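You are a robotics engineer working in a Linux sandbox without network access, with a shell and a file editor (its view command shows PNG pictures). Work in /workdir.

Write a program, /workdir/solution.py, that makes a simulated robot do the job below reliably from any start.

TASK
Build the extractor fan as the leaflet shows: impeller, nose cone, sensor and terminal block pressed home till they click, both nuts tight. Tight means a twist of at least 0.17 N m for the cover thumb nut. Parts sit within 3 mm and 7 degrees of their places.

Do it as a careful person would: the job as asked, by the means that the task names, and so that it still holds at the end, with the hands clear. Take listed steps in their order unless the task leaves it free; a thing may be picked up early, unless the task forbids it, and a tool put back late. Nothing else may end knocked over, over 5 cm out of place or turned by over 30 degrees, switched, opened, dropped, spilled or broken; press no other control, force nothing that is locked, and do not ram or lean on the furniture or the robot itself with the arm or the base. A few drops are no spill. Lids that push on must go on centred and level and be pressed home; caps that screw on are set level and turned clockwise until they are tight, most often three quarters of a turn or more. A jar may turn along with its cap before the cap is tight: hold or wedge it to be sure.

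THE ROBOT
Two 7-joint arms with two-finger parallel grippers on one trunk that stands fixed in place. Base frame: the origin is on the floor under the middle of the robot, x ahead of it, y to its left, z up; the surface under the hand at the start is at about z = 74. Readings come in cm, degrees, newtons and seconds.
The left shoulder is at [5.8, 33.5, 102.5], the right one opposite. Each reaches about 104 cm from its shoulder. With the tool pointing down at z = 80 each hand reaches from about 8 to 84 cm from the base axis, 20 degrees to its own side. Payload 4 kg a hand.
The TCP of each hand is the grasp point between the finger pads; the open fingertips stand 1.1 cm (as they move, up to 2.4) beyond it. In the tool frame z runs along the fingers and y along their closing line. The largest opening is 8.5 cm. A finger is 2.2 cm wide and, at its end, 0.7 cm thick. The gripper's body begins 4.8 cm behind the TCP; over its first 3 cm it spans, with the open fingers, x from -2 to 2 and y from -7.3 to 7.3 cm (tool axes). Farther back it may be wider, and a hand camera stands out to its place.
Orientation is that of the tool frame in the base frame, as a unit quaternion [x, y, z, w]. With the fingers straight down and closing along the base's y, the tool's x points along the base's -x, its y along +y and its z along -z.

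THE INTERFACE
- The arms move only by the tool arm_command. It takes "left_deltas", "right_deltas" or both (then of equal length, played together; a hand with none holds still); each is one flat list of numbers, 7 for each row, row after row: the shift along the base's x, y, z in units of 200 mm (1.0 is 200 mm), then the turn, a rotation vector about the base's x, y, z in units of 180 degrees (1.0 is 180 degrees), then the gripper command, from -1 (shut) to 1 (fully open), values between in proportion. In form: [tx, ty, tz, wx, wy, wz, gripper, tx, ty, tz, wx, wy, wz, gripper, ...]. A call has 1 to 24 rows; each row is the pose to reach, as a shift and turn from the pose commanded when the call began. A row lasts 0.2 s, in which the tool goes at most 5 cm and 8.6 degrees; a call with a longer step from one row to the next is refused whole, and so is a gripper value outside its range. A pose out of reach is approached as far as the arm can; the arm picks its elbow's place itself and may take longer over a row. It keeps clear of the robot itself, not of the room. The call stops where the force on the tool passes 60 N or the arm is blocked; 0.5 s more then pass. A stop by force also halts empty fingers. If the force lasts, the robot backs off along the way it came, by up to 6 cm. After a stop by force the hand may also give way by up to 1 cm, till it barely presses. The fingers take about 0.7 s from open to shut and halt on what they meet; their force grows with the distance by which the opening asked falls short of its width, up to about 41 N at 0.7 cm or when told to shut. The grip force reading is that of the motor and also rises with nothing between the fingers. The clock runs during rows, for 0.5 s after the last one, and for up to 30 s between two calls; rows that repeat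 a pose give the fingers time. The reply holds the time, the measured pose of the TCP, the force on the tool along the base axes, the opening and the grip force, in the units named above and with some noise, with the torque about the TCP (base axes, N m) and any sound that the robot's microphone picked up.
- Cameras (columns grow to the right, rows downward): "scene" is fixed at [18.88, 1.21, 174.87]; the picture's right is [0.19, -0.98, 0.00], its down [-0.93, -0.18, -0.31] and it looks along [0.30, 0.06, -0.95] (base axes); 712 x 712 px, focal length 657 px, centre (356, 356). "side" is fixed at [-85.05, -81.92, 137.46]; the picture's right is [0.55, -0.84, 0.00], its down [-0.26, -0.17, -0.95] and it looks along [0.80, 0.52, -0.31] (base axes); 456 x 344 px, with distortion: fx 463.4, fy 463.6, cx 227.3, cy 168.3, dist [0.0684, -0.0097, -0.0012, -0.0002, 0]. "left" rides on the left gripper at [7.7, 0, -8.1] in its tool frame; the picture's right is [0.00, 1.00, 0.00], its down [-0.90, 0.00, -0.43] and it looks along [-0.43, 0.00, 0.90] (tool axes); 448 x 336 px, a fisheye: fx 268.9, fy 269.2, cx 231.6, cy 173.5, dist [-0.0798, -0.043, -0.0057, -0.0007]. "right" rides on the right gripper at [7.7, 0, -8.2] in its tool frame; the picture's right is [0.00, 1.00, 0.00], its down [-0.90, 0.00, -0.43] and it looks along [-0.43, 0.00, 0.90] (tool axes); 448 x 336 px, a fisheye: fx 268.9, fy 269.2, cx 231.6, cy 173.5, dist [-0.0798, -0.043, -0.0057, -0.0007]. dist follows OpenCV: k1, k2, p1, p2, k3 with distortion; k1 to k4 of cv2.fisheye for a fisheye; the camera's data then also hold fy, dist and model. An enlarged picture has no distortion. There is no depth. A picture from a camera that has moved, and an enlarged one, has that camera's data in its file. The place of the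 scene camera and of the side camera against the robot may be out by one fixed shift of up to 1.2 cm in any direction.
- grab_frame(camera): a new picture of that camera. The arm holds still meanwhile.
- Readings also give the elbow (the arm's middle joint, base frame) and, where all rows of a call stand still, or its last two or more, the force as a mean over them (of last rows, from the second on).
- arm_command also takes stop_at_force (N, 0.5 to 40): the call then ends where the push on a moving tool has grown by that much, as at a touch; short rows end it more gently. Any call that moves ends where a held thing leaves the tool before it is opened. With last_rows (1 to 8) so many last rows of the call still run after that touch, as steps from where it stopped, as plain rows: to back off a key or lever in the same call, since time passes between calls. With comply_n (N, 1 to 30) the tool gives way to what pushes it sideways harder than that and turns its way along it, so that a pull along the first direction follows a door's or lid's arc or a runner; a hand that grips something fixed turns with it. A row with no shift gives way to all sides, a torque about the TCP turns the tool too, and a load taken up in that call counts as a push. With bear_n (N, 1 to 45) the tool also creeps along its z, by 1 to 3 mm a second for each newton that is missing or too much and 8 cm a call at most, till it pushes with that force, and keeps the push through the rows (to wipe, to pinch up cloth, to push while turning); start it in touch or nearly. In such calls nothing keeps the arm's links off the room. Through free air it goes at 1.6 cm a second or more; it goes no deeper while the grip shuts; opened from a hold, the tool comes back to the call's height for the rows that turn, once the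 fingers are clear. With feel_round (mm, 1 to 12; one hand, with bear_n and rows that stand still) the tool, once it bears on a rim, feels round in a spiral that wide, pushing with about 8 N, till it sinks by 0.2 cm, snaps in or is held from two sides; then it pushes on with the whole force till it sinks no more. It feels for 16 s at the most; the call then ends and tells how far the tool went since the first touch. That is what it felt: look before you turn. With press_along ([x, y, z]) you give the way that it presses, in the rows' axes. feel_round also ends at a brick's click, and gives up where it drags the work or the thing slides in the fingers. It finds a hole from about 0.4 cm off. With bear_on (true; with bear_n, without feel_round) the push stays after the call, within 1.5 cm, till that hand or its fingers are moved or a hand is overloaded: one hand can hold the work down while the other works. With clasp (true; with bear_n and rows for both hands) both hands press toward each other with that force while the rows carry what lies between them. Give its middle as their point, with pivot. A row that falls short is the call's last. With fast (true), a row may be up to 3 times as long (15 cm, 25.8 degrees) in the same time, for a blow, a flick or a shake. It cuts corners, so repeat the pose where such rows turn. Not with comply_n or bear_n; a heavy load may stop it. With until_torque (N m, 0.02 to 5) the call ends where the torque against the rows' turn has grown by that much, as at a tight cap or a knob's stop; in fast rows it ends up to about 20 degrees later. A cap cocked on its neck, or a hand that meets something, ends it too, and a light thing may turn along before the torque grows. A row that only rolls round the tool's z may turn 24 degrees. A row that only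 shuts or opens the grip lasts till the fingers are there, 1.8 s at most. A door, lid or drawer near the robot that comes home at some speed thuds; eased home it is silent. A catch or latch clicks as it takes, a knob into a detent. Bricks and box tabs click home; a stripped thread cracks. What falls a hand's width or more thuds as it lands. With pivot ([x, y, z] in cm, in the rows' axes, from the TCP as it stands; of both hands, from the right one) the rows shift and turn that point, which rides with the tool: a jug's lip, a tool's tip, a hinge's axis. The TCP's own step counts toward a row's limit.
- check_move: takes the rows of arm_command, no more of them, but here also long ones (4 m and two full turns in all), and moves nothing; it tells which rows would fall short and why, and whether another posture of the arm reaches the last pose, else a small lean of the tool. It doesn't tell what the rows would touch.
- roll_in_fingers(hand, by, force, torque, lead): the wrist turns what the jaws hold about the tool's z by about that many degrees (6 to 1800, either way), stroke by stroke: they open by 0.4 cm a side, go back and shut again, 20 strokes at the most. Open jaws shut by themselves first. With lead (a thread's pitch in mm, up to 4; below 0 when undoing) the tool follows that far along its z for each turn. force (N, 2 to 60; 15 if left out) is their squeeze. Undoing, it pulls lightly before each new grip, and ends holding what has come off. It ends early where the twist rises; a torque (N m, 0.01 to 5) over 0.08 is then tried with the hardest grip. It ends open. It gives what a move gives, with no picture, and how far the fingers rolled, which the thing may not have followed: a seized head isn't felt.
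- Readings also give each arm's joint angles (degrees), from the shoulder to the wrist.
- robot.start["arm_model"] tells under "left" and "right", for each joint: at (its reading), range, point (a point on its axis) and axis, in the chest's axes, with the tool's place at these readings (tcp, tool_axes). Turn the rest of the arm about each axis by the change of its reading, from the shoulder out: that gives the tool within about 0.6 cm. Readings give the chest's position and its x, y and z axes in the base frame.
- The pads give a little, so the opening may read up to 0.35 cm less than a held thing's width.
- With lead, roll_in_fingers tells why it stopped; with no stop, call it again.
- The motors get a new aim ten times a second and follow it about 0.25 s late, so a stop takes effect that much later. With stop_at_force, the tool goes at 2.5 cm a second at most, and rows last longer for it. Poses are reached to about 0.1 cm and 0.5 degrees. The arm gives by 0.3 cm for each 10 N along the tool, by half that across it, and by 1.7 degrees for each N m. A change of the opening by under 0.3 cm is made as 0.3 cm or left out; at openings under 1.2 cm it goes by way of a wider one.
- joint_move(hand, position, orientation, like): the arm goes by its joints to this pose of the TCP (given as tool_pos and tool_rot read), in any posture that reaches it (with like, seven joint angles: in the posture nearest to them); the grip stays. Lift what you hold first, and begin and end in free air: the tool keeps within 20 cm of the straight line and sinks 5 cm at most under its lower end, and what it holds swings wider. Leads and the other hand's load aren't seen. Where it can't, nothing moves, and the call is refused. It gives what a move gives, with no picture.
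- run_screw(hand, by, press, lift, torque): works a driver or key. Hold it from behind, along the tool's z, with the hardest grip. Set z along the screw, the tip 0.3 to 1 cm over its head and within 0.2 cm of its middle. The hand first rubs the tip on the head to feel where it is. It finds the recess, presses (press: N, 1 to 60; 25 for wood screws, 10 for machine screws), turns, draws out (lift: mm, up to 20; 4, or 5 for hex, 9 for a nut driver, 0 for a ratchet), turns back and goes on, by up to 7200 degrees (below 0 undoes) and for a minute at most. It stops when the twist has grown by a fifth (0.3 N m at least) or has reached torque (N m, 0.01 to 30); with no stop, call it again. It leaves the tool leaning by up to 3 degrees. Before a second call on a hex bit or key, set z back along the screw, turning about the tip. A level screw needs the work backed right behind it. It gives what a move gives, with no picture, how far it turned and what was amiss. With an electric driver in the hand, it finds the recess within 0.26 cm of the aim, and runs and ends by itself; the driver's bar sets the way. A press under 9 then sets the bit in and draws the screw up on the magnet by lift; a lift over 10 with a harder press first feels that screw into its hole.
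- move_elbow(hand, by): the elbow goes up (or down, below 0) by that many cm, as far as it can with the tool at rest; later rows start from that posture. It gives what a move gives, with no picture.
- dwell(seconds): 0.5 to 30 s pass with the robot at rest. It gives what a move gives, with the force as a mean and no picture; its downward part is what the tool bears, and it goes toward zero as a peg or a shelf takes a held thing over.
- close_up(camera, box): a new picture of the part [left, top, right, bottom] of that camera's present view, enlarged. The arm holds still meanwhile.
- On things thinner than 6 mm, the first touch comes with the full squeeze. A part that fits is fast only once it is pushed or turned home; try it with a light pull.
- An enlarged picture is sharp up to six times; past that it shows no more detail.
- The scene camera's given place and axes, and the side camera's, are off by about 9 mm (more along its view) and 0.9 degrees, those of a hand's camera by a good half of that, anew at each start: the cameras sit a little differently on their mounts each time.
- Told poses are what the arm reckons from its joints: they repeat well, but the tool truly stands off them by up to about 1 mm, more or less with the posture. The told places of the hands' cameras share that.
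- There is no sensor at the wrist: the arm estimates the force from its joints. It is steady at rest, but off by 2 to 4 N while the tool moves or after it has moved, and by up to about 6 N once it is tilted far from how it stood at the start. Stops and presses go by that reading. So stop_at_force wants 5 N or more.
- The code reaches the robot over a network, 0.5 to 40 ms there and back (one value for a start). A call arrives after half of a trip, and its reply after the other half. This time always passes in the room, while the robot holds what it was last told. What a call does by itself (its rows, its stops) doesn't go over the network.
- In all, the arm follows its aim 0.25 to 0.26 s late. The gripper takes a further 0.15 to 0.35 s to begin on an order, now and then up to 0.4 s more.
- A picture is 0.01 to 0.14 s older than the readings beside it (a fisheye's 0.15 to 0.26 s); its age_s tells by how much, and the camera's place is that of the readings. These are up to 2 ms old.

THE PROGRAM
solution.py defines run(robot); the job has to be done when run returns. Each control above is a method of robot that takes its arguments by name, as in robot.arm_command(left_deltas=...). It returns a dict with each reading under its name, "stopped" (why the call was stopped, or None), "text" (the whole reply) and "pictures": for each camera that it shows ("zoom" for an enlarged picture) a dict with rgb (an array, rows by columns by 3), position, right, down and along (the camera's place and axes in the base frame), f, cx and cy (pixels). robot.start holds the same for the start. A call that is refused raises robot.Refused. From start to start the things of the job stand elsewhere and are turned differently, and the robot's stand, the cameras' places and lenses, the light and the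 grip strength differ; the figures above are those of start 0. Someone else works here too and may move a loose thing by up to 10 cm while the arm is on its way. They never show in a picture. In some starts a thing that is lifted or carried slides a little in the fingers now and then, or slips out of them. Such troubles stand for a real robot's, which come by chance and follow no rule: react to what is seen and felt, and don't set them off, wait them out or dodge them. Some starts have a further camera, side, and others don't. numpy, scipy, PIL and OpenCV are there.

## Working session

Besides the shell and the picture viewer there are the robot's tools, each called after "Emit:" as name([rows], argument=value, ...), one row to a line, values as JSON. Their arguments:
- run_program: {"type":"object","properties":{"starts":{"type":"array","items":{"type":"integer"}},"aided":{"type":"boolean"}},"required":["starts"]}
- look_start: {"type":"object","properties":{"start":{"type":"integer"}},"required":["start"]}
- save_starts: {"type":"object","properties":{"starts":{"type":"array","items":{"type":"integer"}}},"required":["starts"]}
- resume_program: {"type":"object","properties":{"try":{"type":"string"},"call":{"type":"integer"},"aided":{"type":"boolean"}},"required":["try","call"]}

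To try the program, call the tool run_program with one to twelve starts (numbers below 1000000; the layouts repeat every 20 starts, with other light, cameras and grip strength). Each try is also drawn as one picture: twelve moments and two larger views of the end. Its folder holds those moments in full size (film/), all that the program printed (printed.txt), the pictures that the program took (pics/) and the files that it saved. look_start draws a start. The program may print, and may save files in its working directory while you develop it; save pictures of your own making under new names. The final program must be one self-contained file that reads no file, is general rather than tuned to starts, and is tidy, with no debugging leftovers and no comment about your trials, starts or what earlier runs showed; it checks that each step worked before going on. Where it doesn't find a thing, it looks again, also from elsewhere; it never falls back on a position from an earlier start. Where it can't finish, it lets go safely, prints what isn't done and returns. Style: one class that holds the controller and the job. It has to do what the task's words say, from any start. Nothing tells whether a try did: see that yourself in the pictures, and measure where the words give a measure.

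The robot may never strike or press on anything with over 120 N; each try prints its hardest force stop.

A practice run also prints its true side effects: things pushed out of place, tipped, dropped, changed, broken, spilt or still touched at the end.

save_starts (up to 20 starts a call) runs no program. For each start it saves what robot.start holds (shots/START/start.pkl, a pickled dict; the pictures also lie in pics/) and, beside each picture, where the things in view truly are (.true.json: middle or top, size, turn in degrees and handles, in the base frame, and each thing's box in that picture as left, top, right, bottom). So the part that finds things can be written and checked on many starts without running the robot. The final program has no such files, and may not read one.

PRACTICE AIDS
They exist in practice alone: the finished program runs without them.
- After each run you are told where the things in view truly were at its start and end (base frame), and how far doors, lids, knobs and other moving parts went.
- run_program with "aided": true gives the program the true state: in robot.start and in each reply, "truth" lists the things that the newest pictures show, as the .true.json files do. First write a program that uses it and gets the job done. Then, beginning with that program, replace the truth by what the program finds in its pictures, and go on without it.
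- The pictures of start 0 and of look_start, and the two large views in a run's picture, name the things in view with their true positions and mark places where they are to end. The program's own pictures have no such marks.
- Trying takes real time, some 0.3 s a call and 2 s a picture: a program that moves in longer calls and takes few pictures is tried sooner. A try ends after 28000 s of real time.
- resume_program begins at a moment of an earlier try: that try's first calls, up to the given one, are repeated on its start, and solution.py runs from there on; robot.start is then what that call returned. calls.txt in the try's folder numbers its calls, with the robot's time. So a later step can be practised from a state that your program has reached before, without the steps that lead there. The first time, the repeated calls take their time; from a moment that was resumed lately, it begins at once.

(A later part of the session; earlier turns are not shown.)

```bash
cd /workdir; ls runs | tail -20; cat /tmp/mdrop.txt | tail -40
```

```text
014_start0
015_start0
016_start0
017_start0
018_start1
018_start3
018_start4
018_start5
019_start3
020_start3
021_start4
022_start4
023_start4
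024_start1
024_start5
025_start2
025_start9
026_start10
026_start2
026_start6
11/31 t=89 capacitor left the fingers. ok | DROP capacitor up=1 floor=0.4 [-20.8  -4.9]
11/31 t=131 sensor left the fingers. ok | DROP sensor up=0 floor=0.4 [-32.1  -1.7]
11/31 t=149 terminal block left the fingers. ok | DROP terminal block up=0 floor=0.4 [-37.1   6.8]
11/31 t=195 first nut left the fingers. ok | DROP first nut up=-1 floor=0.4 [17.3 -3.4]
12/32 t=87 motor left the fingers. ok | DROP motor up=1 floor=0.0 [-11.6  -2. ]
12/32 t=141 nose cone left the fingers. ok | DROP nose cone up=-1 floor=0.0 [-11.    1.9]
12/32 t=130 timer board left the fingers. ok | DROP timer board up=0 floor=0.0 [-5.  11.3]
12/32 t=170 capacitor left the fingers. ok | DROP capacitor up=-1 floor=0.4 [-19.8   1.6]
12/32 t=149 sensor left the fingers. ok | DROP sensor up=0 floor=0.4 [-27.4   3.7]
12/32 t=150 terminal block left the fingers. ok | DROP terminal block up=0 floor=0.4 [-26.7  10.1]
12/32 t=209 first nut left the fingers. ok | DROP first nut up=-1 floor=7.3 [ 3.1 -8.1]
13/33 t=110 motor left the fingers. ok | DROP motor up=0 floor=0.0 [-10.9  -2.4]
13/33 t=125 nose cone left the fingers. ok | DROP nose cone up=0 floor=0.4 [-18.6  11. ] hit70:-0.08:nose cone hit71:-0.08:nose cone
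13/33 t=128 timer board left the fingers. ok | DROP timer board up=0 floor=0.0 [-12.9   8.9]
13/33 t=112 capacitor left the fingers. ok | DROP capacitor up=0 floor=0.4 [-18.1   1. ]
13/33 t=130 sensor left the fingers. ok | DROP sensor up=0 floor=0.4 [-23.1   2. ]
13/33 t=190 terminal block left the fingers. ok | DROP terminal block up=-1 floor=0.4 [-32.1  -3.3]
13/33 t=148 first nut left the fingers. ok | DROP first nut up=0 floor=0.4 [20.7 -9.9] hit71:-0.16:first nut hit72:-0.56:first nut hit72:-0.68:first nut
14/34 t=87 motor left the fingers. ok | DROP motor up=1 floor=0.4 [-18.2  -5.9]
14/34 t=111 nose cone left the fingers. ok | DROP nose cone up=0 floor=0.4 [-19.    2.4]
14/34 t=134 timer board left the fingers. ok | DROP timer board up=0 floor=0.4 [-20.8   3.2]
14/34 t=119 capacitor left the fingers. ok | DROP capacitor up=0 floor=0.4 [-28.7  -1.2]
14/34 t=147 sensor left the fingers. ok | DROP sensor up=-1 floor=0.4 [-25.5  12.5]
14/34 t=177 terminal block left the fingers. ok | DROP terminal block up=-1 floor=0.4 [-29.7   2.6]
14/34 t=154 first nut left the fingers. ok | DROP first nut up=0 floor=0.4 [ 19.3 -10.8]
15/35 t=84 motor left the fingers. ok | DROP motor up=1 floor=0.4 [-17.2 -12.5] hit46:-0.13:motor hit47:-0.02:motor
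15/35 t=84 nose cone left the fingers. ok | DROP nose cone up=1 floor=0.4 [-25.   -1.5]
15/35 t=124 timer board left the fingers. ok | DROP timer board up=0 floor=0.4 [-28.   -0.3]
15/35 t=88 capacitor left the fingers. ok | DROP capacitor up=1 floor=0.4 [-31.2   2. ]
15/35 t=98 sensor left the fingers. ok | DROP sensor up=1 floor=0.4 [-28.3  -6.3]
15/35 t=113 terminal block left the fingers. ok | DROP terminal block up=1 floor=0.4 [-22.7  -2.7]
15/35 t=164 first nut left the fingers. ok | DROP first nut up=1 floor=0.4 [32.8 -1.6]
16/36 t=96 motor left the fingers. ok | DROP motor up=1 floor=0.0 [-3.7 10.7]
16/36 t=201 nose cone left the fingers. ok | DROP nose cone up=0 floor=0.5 [-1.9  2.4] hit72:-0.11:impeller hit73:-0.23:impeller hit73:-0.36:impeller
16/36 t=134 timer board left the fingers. ok | DROP timer board up=0 floor=0.0 [-11.7   2.8]
16/36 t=147 capacitor left the fingers. ok | DROP capacitor up=-1 floor=0.0 [-9.9 -3.1]
16/36 t=151 sensor left the fingers. ok | DROP sensor up=-1 floor=0.4 [-27.2  -0.1]
16/36 t=144 terminal block left the fingers. ok | DROP terminal block up=0 floor=0.4 [-21.7  -6. ]
16/36 t=199 first nut left the fingers. ok | DROP first nut up=-1 floor=7.3 [ 7.3 -3.8]
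17/37 t=115 motor left the fingers. ok | DROP motor up=0 floor=0.0 [-10.3  -3.9]
```

```bash
cd /workdir; sed -n 1,480p dev/core.py
```

```text
"""Builds the extractor fan of the leaflet, guided by the two hand cameras.

Lengths are in cm and angles in degrees. Poses are 4x4 matrices in the base frame.
"""
from contextlib import suppress
from itertools import accumulate, product
from operator import itemgetter
from types import SimpleNamespace as Record

import cv2
import numpy as np
from scipy.spatial.transform import Rotation

first, second = itemgetter(0), itemgetter(1)


# ---------------------------------------------------------------- poses

def frame(position=(0, 0, 0), turn=(0, 0, 0)):
    pose = np.eye(4)
    pose[:3, :3] = cv2.Rodrigues(np.radians(np.array(turn, float)))[0]
    pose[:3, 3] = position
    return pose


def shift(x=0., y=0., z=0.):
    return frame((x, y, z))


def turn(x=0., y=0., z=0.):
    return frame(turn=(x, y, z))


def inv(pose):
    return np.linalg.inv(pose)


def carry(pose, points):
    return np.asarray(points, float) @ pose[:3, :3].T + pose[:3, 3]


def turn_between(a, b):
    """Rotation vector, in base axes, that takes the axes of a to those of b."""
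    return Rotation.from_matrix(b[:3, :3] @ a[:3, :3].T).as_rotvec(degrees=True)


def azimuth(vector):
    return np.degrees(np.arctan2(vector[1], vector[0]))


def wrap(angle, period=360.):
    return (angle + period / 2) % period - period / 2


def pointing_down(position, heading=0., lean=0.):
    """Tool pose with its camera toward `heading`; a positive lean raises the camera."""
    return shift(*position) @ turn(z=heading) @ turn(x=180) @ turn(y=lean)


def level(pose, z):
    """The pose set upright at a height."""
    return shift(*pose[:2, 3], z) @ turn(z=azimuth(pose[:, 0]))


def swing(a, b):
    """Rotation vector of the shortest turn from one direction to another."""
    axis = np.cross(a, b)
    return axis / max(norm(axis), 1e-9) * np.degrees(np.arctan2(norm(axis), np.dot(a, b)))


def norm(vectors):
    return np.linalg.norm(vectors, axis=-1)


def path(stations, step=3., angle=8.2):
    """Poses at most a step and an angle apart, on straight, eased legs from station to station."""
    poses = []
    for start, goal in zip(stations, stations[1:]):
        span, rotation = (goal - start)[:3, 3], turn_between(start, goal)
        count = int(1.3 * max(norm(span) / step, norm(rotation) / angle) + .999)
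        for t in np.linspace(0, 1, count + 1)[1:]:
            t -= .3 * np.sin(2 * np.pi * t) / (2 * np.pi)
            poses.append(turn(*rotation * t) @ start)
            poses[-1][:3, 3] = start[:3, 3] + span * t
    return poses or stations[-1:]


# ---------------------------------------------------------------- shapes
# An edge is a row of samples: point, tangent, and the way to its brighter side (or zero).
# A solid is an upright disc or box, hollow where it has an inner size.

def circle(radius, z, x=0., y=0., bright=0):
    count = int(np.clip(radius * 25, 14, 72))
    angles = (np.arange(count) + .5) * 2 * np.pi / count
    out = np.c_[np.cos(angles), np.sin(angles), np.zeros(count)]
    return np.hstack([(x, y, z) + radius * out, np.cross((0, 0, 1), out), bright * out])


def segment(start, end, bright=(0, 0, 0)):
    start, span = np.array(start, float), np.subtract(end, start)
    count = int(np.clip(norm(span) * 4, 3, 24))
    points = start + np.linspace(.1, .9, count)[:, None] * span
    return np.hstack([points, np.tile(np.r_[span / norm(span), bright], (count, 1))])


def rectangle(a, b, z, x=0., y=0., bright=0):
    corners = [(x + a, y - b, z), (x + a, y + b, z), (x - a, y + b, z), (x - a, y - b, z)]
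    outward = np.array([(1, 0, 0), (0, 1, 0), (-1, 0, 0), (0, -1, 0)])
    return np.vstack([segment(corners[i], corners[(i + 1) % 4], bright * outward[i])
                      for i in range(4)])


def cuboid(a, b, z0, z1, x=0., y=0., bright=0):
    uprights = [segment((x + i, y + j, z0), (x + i, y + j, z1)) for i in (-a, a) for j in (-b, b)]
    return np.vstack([rectangle(a, b, z, x, y, bright) for z in (z0, z1)] + uprights)


def placed(edges, pose):
    return np.hstack([carry(pose, edges[:, :3]), edges[:, 3:6] @ pose[:3, :3].T, edges[:, 6:] @ pose[:3, :3].T])


def disc(radius, z0, z1, x=0., y=0., inner=None):
    return Record(round=True, middle=np.array([x, y]), z0=z0, z1=z1, outer=radius, inner=inner)


def box(half, z0, z1, x=0., y=0., inner=None):
    return Record(round=False, middle=np.array([x, y]), z0=z0, z1=z1, outer=np.array(half),
                  inner=inner and np.array(inner))


def shape(edges, solids, flanks=(), period=0, hue=None, grain=.1, bulk=()):
    """`flanks` (x, y, z0, z1, radius) are round walls, whose outline depends on the viewer.

    The shape repeats every `period` degrees about z (0: round) and is sought at `grain` cm a pixel.
    `bulk` is further room that it takes up without hiding its own edges.
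    """
    edges = np.vstack(edges)
    top = max(solid.z1 for solid in solids)
    return Record(edges=edges, solids=solids, flanks=flanks, period=period, hue=hue, grain=grain,
                  bulk=solids + list(bulk), height=top, radius=norm(edges[:, :3] - (0, 0, top / 2)).max())


POSTS = ((6.4, -6.4), (-6.4, 6.4))

PLATE = shape(
    [circle(4.885, 4.13, bright=-1), circle(4.59, 4.13, bright=1),
     circle(2.254, 1.29, bright=-1), circle(1.936, 1.29, bright=1),
     circle(1.23, 1.5, -6.3, -4.5, -1), circle(.94, 1.5, -6.3, -4.5, 1),
     rectangle(7.81, 7.81, 1.39, bright=1), rectangle(8.105, 8.105, 1.39, bright=-1),
     rectangle(8.445, 8.445, .5, bright=-1), rectangle(.54, 2.84, 1.5, 6.4, 1.2, -1),
     cuboid(.94, 1.336, .5, 1.485, -6.4, .5, 1), cuboid(1.843, .94, .5, 1.48, 0, -6.35, 1)]
    + [segment(*carry(turn(z=k), [(r0, .372 * s, .535), (r1, .372 * s, .535), (0, -s, 0)]))
       for k in (0, 90, 180, 270) for s in (-1, 1) for r0, r1 in ((.5, 1.9), (2.4, 4.5))]
    + [circle(.5, 6.82, x, y) for x, y in POSTS],
    [box((8.1, 8.1), .5, 1.39, inner=(7.81, 7.81)),
     disc(4.885, .5, 4.13, inner=4.59), disc(2.254, .5, 1.29, inner=1.936),
     disc(1.23, .5, 1.5, -6.3, -4.5, inner=.94), box((.54, 2.84), .5, 1.5, 6.4, 1.2),
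     box((.94, 1.336), .5, 1.485, -6.4, .5), box((1.843, .94), .5, 1.48, 0, -6.35)]
    + [disc(r, .5, z, x, y) for x, y in POSTS for r, z in ((.5, 6.82), (.3, 8.3))],
    [(x, y, z0, z1, r) for x, y in POSTS for z0, z1, r in ((1.5, 6.82, .5), (6.82, 8.2, .3))],
    period=360, grain=.2)

TRAY = shape([rectangle(11.45, 14.45, 1.2, bright=1)], [box((11.4, 14.4), 0, 1.2, inner=(11.1, 14.1))],
             period=180, grain=.3, bulk=[box((11.5, 14.5), 0, 1.4, inner=(11.1, 14.1))])

HOLDER = shape([cuboid(.88, 2, 0, .95)], [box((.88, 2), 0, .95)])

BACKDROP = shape([cuboid(10, 20, 0, 32, x=10)], [box((10, 20), 0, 32, x=10)])

MOTOR = shape(
    [circle(1.9, z) for z in (.14, .79, 1.68, 2.24)]
    + [circle(1.75, 2.39), circle(.5, 2.56), circle(.22, 3.8)],
    [disc(1.9, 0, 2.24), disc(1.75, 0, 2.39), disc(.5, 0, 2.56), disc(.3, 0, 3.8)],
    [(0, 0, .1, 2.24, 1.9), (0, 0, 2.56, 3.7, .3)])

BLADE = np.array([(1.6, -.81, .2), (4.19, -.81, .2), (4.19, .865, 1.04), (1.6, .865, 1.04)])
IMPELLER = shape(
    [circle(1.39, 2.01), circle(.5, 2.63), circle(.5, 2.03)]
    + [segment(*carry(turn(z=k * 360 / 7), BLADE[i:i + 2])) for k in range(7) for i in range(3)],
    [disc(1.39, 0, 2.01), disc(.5, 0, 2.65)],
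    [(0, 0, 1.2, 2.01, 1.39), (0, 0, 2.03, 2.63, .5)],
    period=360 / 7, hue=215, bulk=[disc(4.3, .1, 1.1)])

CONE = shape([circle(1.1, .05), circle(1.1, .67), circle(1.08, 1.05)],
             [disc(1.1, 0, .98), disc(.5, 0, 1.5)], [(0, 0, 0, .98, 1.1)])

CHIPS = np.vstack([rectangle(.475, .465, .3, -2.075, -1.265, -1), rectangle(.4, .815, .3, -2.35, 1.115)])
BOARD = shape([cuboid(.19, 2.5, 0, 4.2)] + [placed(CHIPS, turn(z=k) @ turn(y=90)) for k in (0, 180)],
              [box((.19, 2.5), 0, 4.2)], period=180, hue=130)

CAPACITOR = shape([circle(.895, .07), circle(.895, 3.7), circle(.76, 3.8)],
                  [disc(.895, 0, 3.7), disc(.76, 0, 3.8)], [(0, 0, 0, 3.7, .895)], hue=48)

SENSOR = shape([cuboid(.58, .98, .02, 3.38)], [box((.58, .98), .02, 3.38)], period=180, hue=0)

TERMINAL = shape([cuboid(.58, 1.48, .02, 2.98)], [box((.58, 1.48), .02, 2.98)], period=180, hue=24)

COVER = shape(
    [cuboid(8.5, 8.5, 0, 6.7), circle(1.7, 8.11), circle(1.51, 8.3)]
    + [circle(.42, 6.7, x, y, 1) for x, y in POSTS]
    + [circle(2.005 + .749 * k + .338 * i, 6.82, bright=2 * i - 1) for k in range(6) for i in (0, 1)],
    [box((8.5, 8.5), 0, 6.7), disc(1.7, 6.7, 8.11), disc(1.51, 6.7, 8.3)],
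    [(0, 0, 6.9, 8.11, 1.7)], period=180, grain=.15)

NUT = shape([circle(1.2, 2.15, bright=-1), circle(.33, 2.15, bright=1), circle(1.245, .78), circle(.71, 0)],
            [disc(1.2, .78, 2.15), disc(.71, 0, .78)],
            [(0, 0, .78, 2.1, 1.245), (0, 0, 0, .78, .71)])

SHAPES = {'plate': PLATE, 'parts tray': TRAY, 'cover tray': TRAY, 'motor': MOTOR,
          'impeller': IMPELLER, 'nose cone': CONE, 'timer board': BOARD, 'capacitor': CAPACITOR,
          'sensor': SENSOR, 'terminal block': TERMINAL, 'cover': COVER,
          'first nut': NUT, 'second nut': NUT, 'holder': HOLDER,
          'behind parts tray': BACKDROP, 'behind cover tray': BACKDROP}


def step(tray, seat, depth, grips, clicks=False, flat=False, marked=False):
    """A part comes from a tray, where it may lie `flat`, and goes `depth` into its `seat` on the plate.

    Its `grips` are (heading, width, height of the fingertips). A `marked` part shows which way up
    it belongs only by the look of its top face.
    """
    return Record(tray=tray, seat=seat, depth=depth, grips=grips, clicks=clicks, flat=flat, marked=marked)


STEPS = {
    'motor': step('parts tray', shift(z=.535), .76, [(0, 3.8, 1.05)]),
    'impeller': step('parts tray', shift(z=3.1), 1.25, [(0, 2.78, 1.25)], clicks=True),
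    'nose cone': step('parts tray', shift(z=5.12), .65, [(0, 2.2, .2)], clicks=True),
    'timer board': step('parts tray', shift(6.4, 1.2, .5), 1, [(0, 5, 2.6)]),
    'capacitor': step('parts tray', shift(-6.3, -4.5, .5), 1, [(0, 1.8, 2)], marked=True),
    'sensor': step('parts tray', shift(-6.4, .5, .5), 1, [(0, 2, 2.1)], clicks=True, flat=True, marked=True),
    'terminal block': step('parts tray', shift(0, -6.35, .5) @ turn(z=90), 1, [(0, 3, 1.8)],
                           clicks=True, flat=True, marked=True),
    'cover': step('cover tray', shift(z=.5), 1.5, [(0, 3.4, 6.95), (90, 3.4, 6.95)]),
    'first nut': step('cover tray', shift(*POSTS[0], 7.29), 1, [(0, 2.5, 1.1)]),
    'second nut': step('cover tray', shift(*POSTS[1], 7.29), 1, [(0, 2.5, 1.1)]),
}


def middle(name, pose):
    return carry(pose, (0, 0, SHAPES[name].height / 2))


def hull(name, pose):
    """Points that span a thing at a pose."""
    return np.vstack([pose[:3, 3], carry(pose, SHAPES[name].edges[:, :3])])


def turned(name, pose, rotation):
    """The pose after a turn about the thing's middle, by a rotation vector in base axes."""
    centre = middle(name, pose)
    return frame(centre, rotation) @ shift(*-centre) @ pose


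def grounded(name, pose, floor=0.):
    return shift(z=floor - hull(name, pose)[:, 2].min()) @ pose


def settled(name, pose, floor):
    """The pose in which a part comes to rest when it is let go on a floor."""
    up = pose[2, :3]
    rolls = SHAPES[name].period < 180 and abs(up[2]) < .7
    up = up * ((1, 1, 0) if rolls else np.abs(up) == np.abs(up).max())
    return grounded(name, turned(name, pose, swing(pose[:3, :3] @ up, (0, 0, 1))), floor)


def rests(name):
    """The ways in which a part can lie on a level floor, the one in which it comes first."""
    upright, lying, inverted, on_edge = (grounded(name, t) for t in (turn(), turn(y=90), turn(x=180), turn(x=90)))
    if STEPS[name].flat:
        return [lying, upright, on_edge]
    return {'cover': [upright], 'impeller': [upright], 'timer board': [upright, lying]}.get(
        name, [upright, lying, inverted])


def twins(name):
    """The turns about its axis that leave a part as it was."""
    return [turn(z=angle) for angle in range(0, 360, 180 if SHAPES[name].period == 180 else 15)]


def fingertip(opening):
    """How far the fingertips stand beyond the TCP."""
    return .95 * np.sqrt(5.715 ** 2 - (opening / 2 - .49) ** 2) - 2.99


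def gripper(opening):
    """The solids of a hand, in its tool frame."""
    tip, y = fingertip(opening), opening / 2
    fingers = [box(half, z0, z1, y=side * (y + offset)) for side in (-1, 1)
               for half, z0, z1, offset in (((1.1, .33), tip - 3.75, tip, .33),
                                            ((1.1, .3), tip - 4.3, tip - .65, .95),
                                            ((1.8, 1.55), -5.5, tip - 4.2, 1.55))]
    return fingers + [box((2, 6.3 + .14 * opening), -10, -4.9), box((4.6, 4.6), -32, -9.5),
                      box((1.2, 2), -12.2, -8.4, x=-4.2), box((3, 1.4), -11.7, -8.3, x=7),
                      box((4, 4.6), -16.3, -14, x=4)]


def wire(solids):
    """Points along the edges of boxes, close together on the slim ones."""
    points = []
    for solid in solids:
        low = np.r_[solid.middle - solid.outer, solid.z0]
        high = np.r_[solid.middle + solid.outer, solid.z1]
        step = .3 if solid.outer[1] < .5 else .9
        grid = np.stack(np.meshgrid(*[np.linspace(a, b, int((b - a) / step) + 2)
                                      for a, b in zip(low, high)]), -1).reshape(-1, 3)
        points.append(grid[(np.isclose(grid, low) | np.isclose(grid, high)).sum(1) >= 2])
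    return np.vstack(points)


def distance(points, solids):
    """The least distance from any of the points to any of the solids, below zero inside."""
    least = np.inf
    for solid in solids:
        offset = np.abs(points[:, :2] - solid.middle)

        def beyond(size):
            if solid.round:
                return norm(offset) - size
            return norm(np.maximum(offset - size, 0)) + np.minimum((offset - size).max(1), 0)

        across = beyond(solid.outer)
        if solid.inner is not None:
            across = np.maximum(across, -beyond(solid.inner))
        gaps = np.c_[across, np.maximum(solid.z0 - points[:, 2], points[:, 2] - solid.z1)]
        least = min(least, (norm(np.maximum(gaps, 0)) + np.minimum(gaps.max(1), 0)).min())
    return least


def hidden(points, eye, solids, slack=.03):
    """Which of the points the solids hide from the eye."""
    rays = np.where(np.abs(eye - points) < 1e-9, 1e-9, eye - points)
    result = np.zeros(len(points), bool)
    for solid in solids:
        start, ray = points[:, :2] - solid.middle, rays[:, :2]

        def crossing(size):
            if solid.round:
                a, b = (ray * ray).sum(1), (start * ray).sum(1)
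                root = np.sqrt(np.maximum(b * b - a * ((start * start).sum(1) - size ** 2), 0))
                return (-b - root) / a, (-b + root) / a
            sides = np.stack([(-size - start) / ray, (size - start) / ray])
            return sides.min(0).max(1), sides.max(0).min(1)

        levels = (np.array([[solid.z0 + slack], [solid.z1 - slack]]) - points[:, 2]) / rays[:, 2]
        enter, leave = crossing(solid.outer - slack)
        near = np.maximum(np.maximum(levels.min(0), enter), 0)
        far = np.minimum(np.minimum(levels.max(0), leave), 1)
        hit = near < far
        if solid.inner is not None:
            enter, leave = crossing(solid.inner + slack)
            hit &= (near < enter) | (far > leave)
        result |= hit
    return result


def outline(model, eye):
    """The edge samples of a shape that an eye, given in the shape's frame, can see."""
    edges = [model.edges]
    for x, y, z0, z1, radius in model.flanks:
        toward = eye[:2] - (x, y)
        if norm(toward) > radius:
            for angle in np.radians(azimuth(toward)) + np.arccos(radius / norm(toward)) * np.array([-1, 1]):
                spot = (x + radius * np.cos(angle), y + radius * np.sin(angle))
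                edges.append(segment((*spot, z0), (*spot, z1)))
    edges = np.vstack(edges)
    return edges[~hidden(edges[:, :3], eye, model.solids)]


# ---------------------------------------------------------------- the robot and the job

SIDE = {'left': 1, 'right': -1}
MOUNT = shift(7.7, 0, -8.15) @ turn(y=-25.47) @ turn(z=90)
STIFFNESS = np.array([25, 25, 15])      # N a cm by which the commanded pose lies beyond a touch
TRAY_FLOOR = .4
HEADROOM = 5.5          # height over the table that clears any small part
THREAD_PITCH = .1
TIGHT = .3              # N m, well over the 0.17 asked for

# Joint angles: parked with the elbow up and out, and the lowest and highest that are easy and that are usable.
HOME = np.array([-78.4, 16.3, -78.5, 98.6, 16.3, 78.5, -2.9])
EASY = np.array([(-110, -80, -120, 65, -90, 35, -60), (110, 80, 120, 130, 90, 88, 60)])
USABLE = np.array([(-173, -108, -173, 15, -173, 8, -173), (173, 108, 173, 144, 173, 115, 173)])

# How far a pose may be off along and about x, y and z.
FREE = (2, 2, 2, 5, 5, 10)
RESTING = (1, 1, .01, .1, .1, 10)
TUMBLED = (2, 2, 2, 20, 20, 20)


class Mishap(Exception):
    """An attempt went wrong; another may succeed."""


class FanBuilder:
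    def __init__(self, robot):
        self.robot = robot
        self.readings = dict(robot.start)
        self.chest = shift(*robot.start['chest position'])
        self.arm = {hand: Record(**{key: np.array(value) for key, value in robot.start['arm_model'][hand].items()})
                    for hand in SIDE}
        self.home = {hand: self.kinematics(hand, HOME)[0] for hand in SIDE}
        self.lens = {hand: robot.start['pictures'][hand] for hand in SIDE}
        self.bias = {hand: np.eye(4) for hand in SIDE}
        self.mount = {hand: MOUNT for hand in SIDE}
        self.white = {hand: np.ones(3) for hand in SIDE}
        self.asked = {hand: 8.5 for hand in SIDE}
        self.held = {hand: None for hand in SIDE}
        self.worker = {}        # tray: the hand on its side
        self.where = {}         # thing: its pose, as far as it is known
        self.seated = {}        # part: its pose on the plate
        self.clicked = set()
        self.finished = []
        self.tried = []         # tool poses of the grasps made so far
        self.last_seen = None
        self.heard = []
        self.table = 74.
        self.table_for = {}     # hand: the table's height as its camera sees it
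        self.busy = set(SIDE)
        self.still = False
        self.aim = {hand: self.pose(hand) for hand in SIDE}

    # ------------------------------------------------------------ moving

    def call(self, control, **arguments):
        """Uses a control, takes its readings and notices a load that is gone."""
        try:
            reply = getattr(self.robot, control)(**arguments)
        except self.robot.Refused as refusal:
            raise Mishap(str(refusal)) from refusal
        self.readings.update(reply)
        self.still = control in ('dwell', 'close_up')
        self.heard.append(str(reply.get('heard')))
        for hand, load in self.held.items():
            if load and self.read(hand, 'opening') < load.width - .7:
                self.held[hand], self.aim[hand] = None, self.pose(hand)
                self.last_seen = middle(load.name, self.aim[hand] @ load.pose)
                raise Mishap(f'the {load.name} left the fingers')
        return reply

    def read(self, hand, name):
        return np.array(self.readings[f'{hand}_{name}'], float)

    def pose(self, hand):
        """The tool's pose from the readings, less the offset that they have against the camera's."""
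        pose = shift(*self.read(hand, 'tool_pos') + self.bias[hand][:3, 3])
        told = Rotation.from_quat(self.read(hand, 'tool_rot')).as_matrix()
        pose[:3, :3] = self.bias[hand][:3, :3] @ told
        return pose

    def bearing(self, hand, point):
        """The direction from an arm's shoulder to a point."""
        return azimuth(point - carry(self.chest, self.arm[hand].point[1]))

    def kinematics(self, hand, joints):
        """The tool's pose at some joint angles, and its shift (m) and turn for a radian of each joint."""
        arm, links = self.arm[hand], np.tile(np.eye(4), (7, 1, 1))
        links[:, :3, :3] = Rotation.from_rotvec(arm.axis * np.radians(joints - arm.at)[:, None]).as_matrix()
        links[:, :3, 3] = arm.point - np.einsum('nij,nj->ni', links[:, :3, :3], arm.point)
        links = self.chest @ np.array(list(accumulate(links, np.matmul)))
        tool = shift(*arm.tcp)
        tool[:3, :3] = arm.tool_axes.T
        tool = links[-1] @ tool
        axes, points = (np.einsum('nij,nj->ni', links[:, :3, :3], vectors) for vectors in (arm.axis, arm.point))
        return tool, np.hstack([np.cross(axes, tool[:3, 3] - points - links[:, :3, 3]) / 100, axes]).T

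    def rehearse(self, hand, joints, poses):
        """The strain after an arm follows poses with the least motion: 0 if easy, 1 if it meets a limit."""
        for pose in poses + poses[-1:]:
            tool, slopes = self.kinematics(hand, joints)
            error = np.r_[np.degrees((pose - tool)[:3, 3] / 100), turn_between(tool, pose)]
            joints = joints + slopes.T @ np.linalg.solve(slopes @ slopes.T + 1e-5 * np.eye(6), error)
            strain = ((joints - EASY) / (USABLE - EASY)).max()
            if strain >= 1:
                break
        return np.clip(strain, 0, 1)

    def strain(self, hand, pose):
        return self.rehearse(hand, HOME, path([self.home[hand], pose], 10, 25))
```

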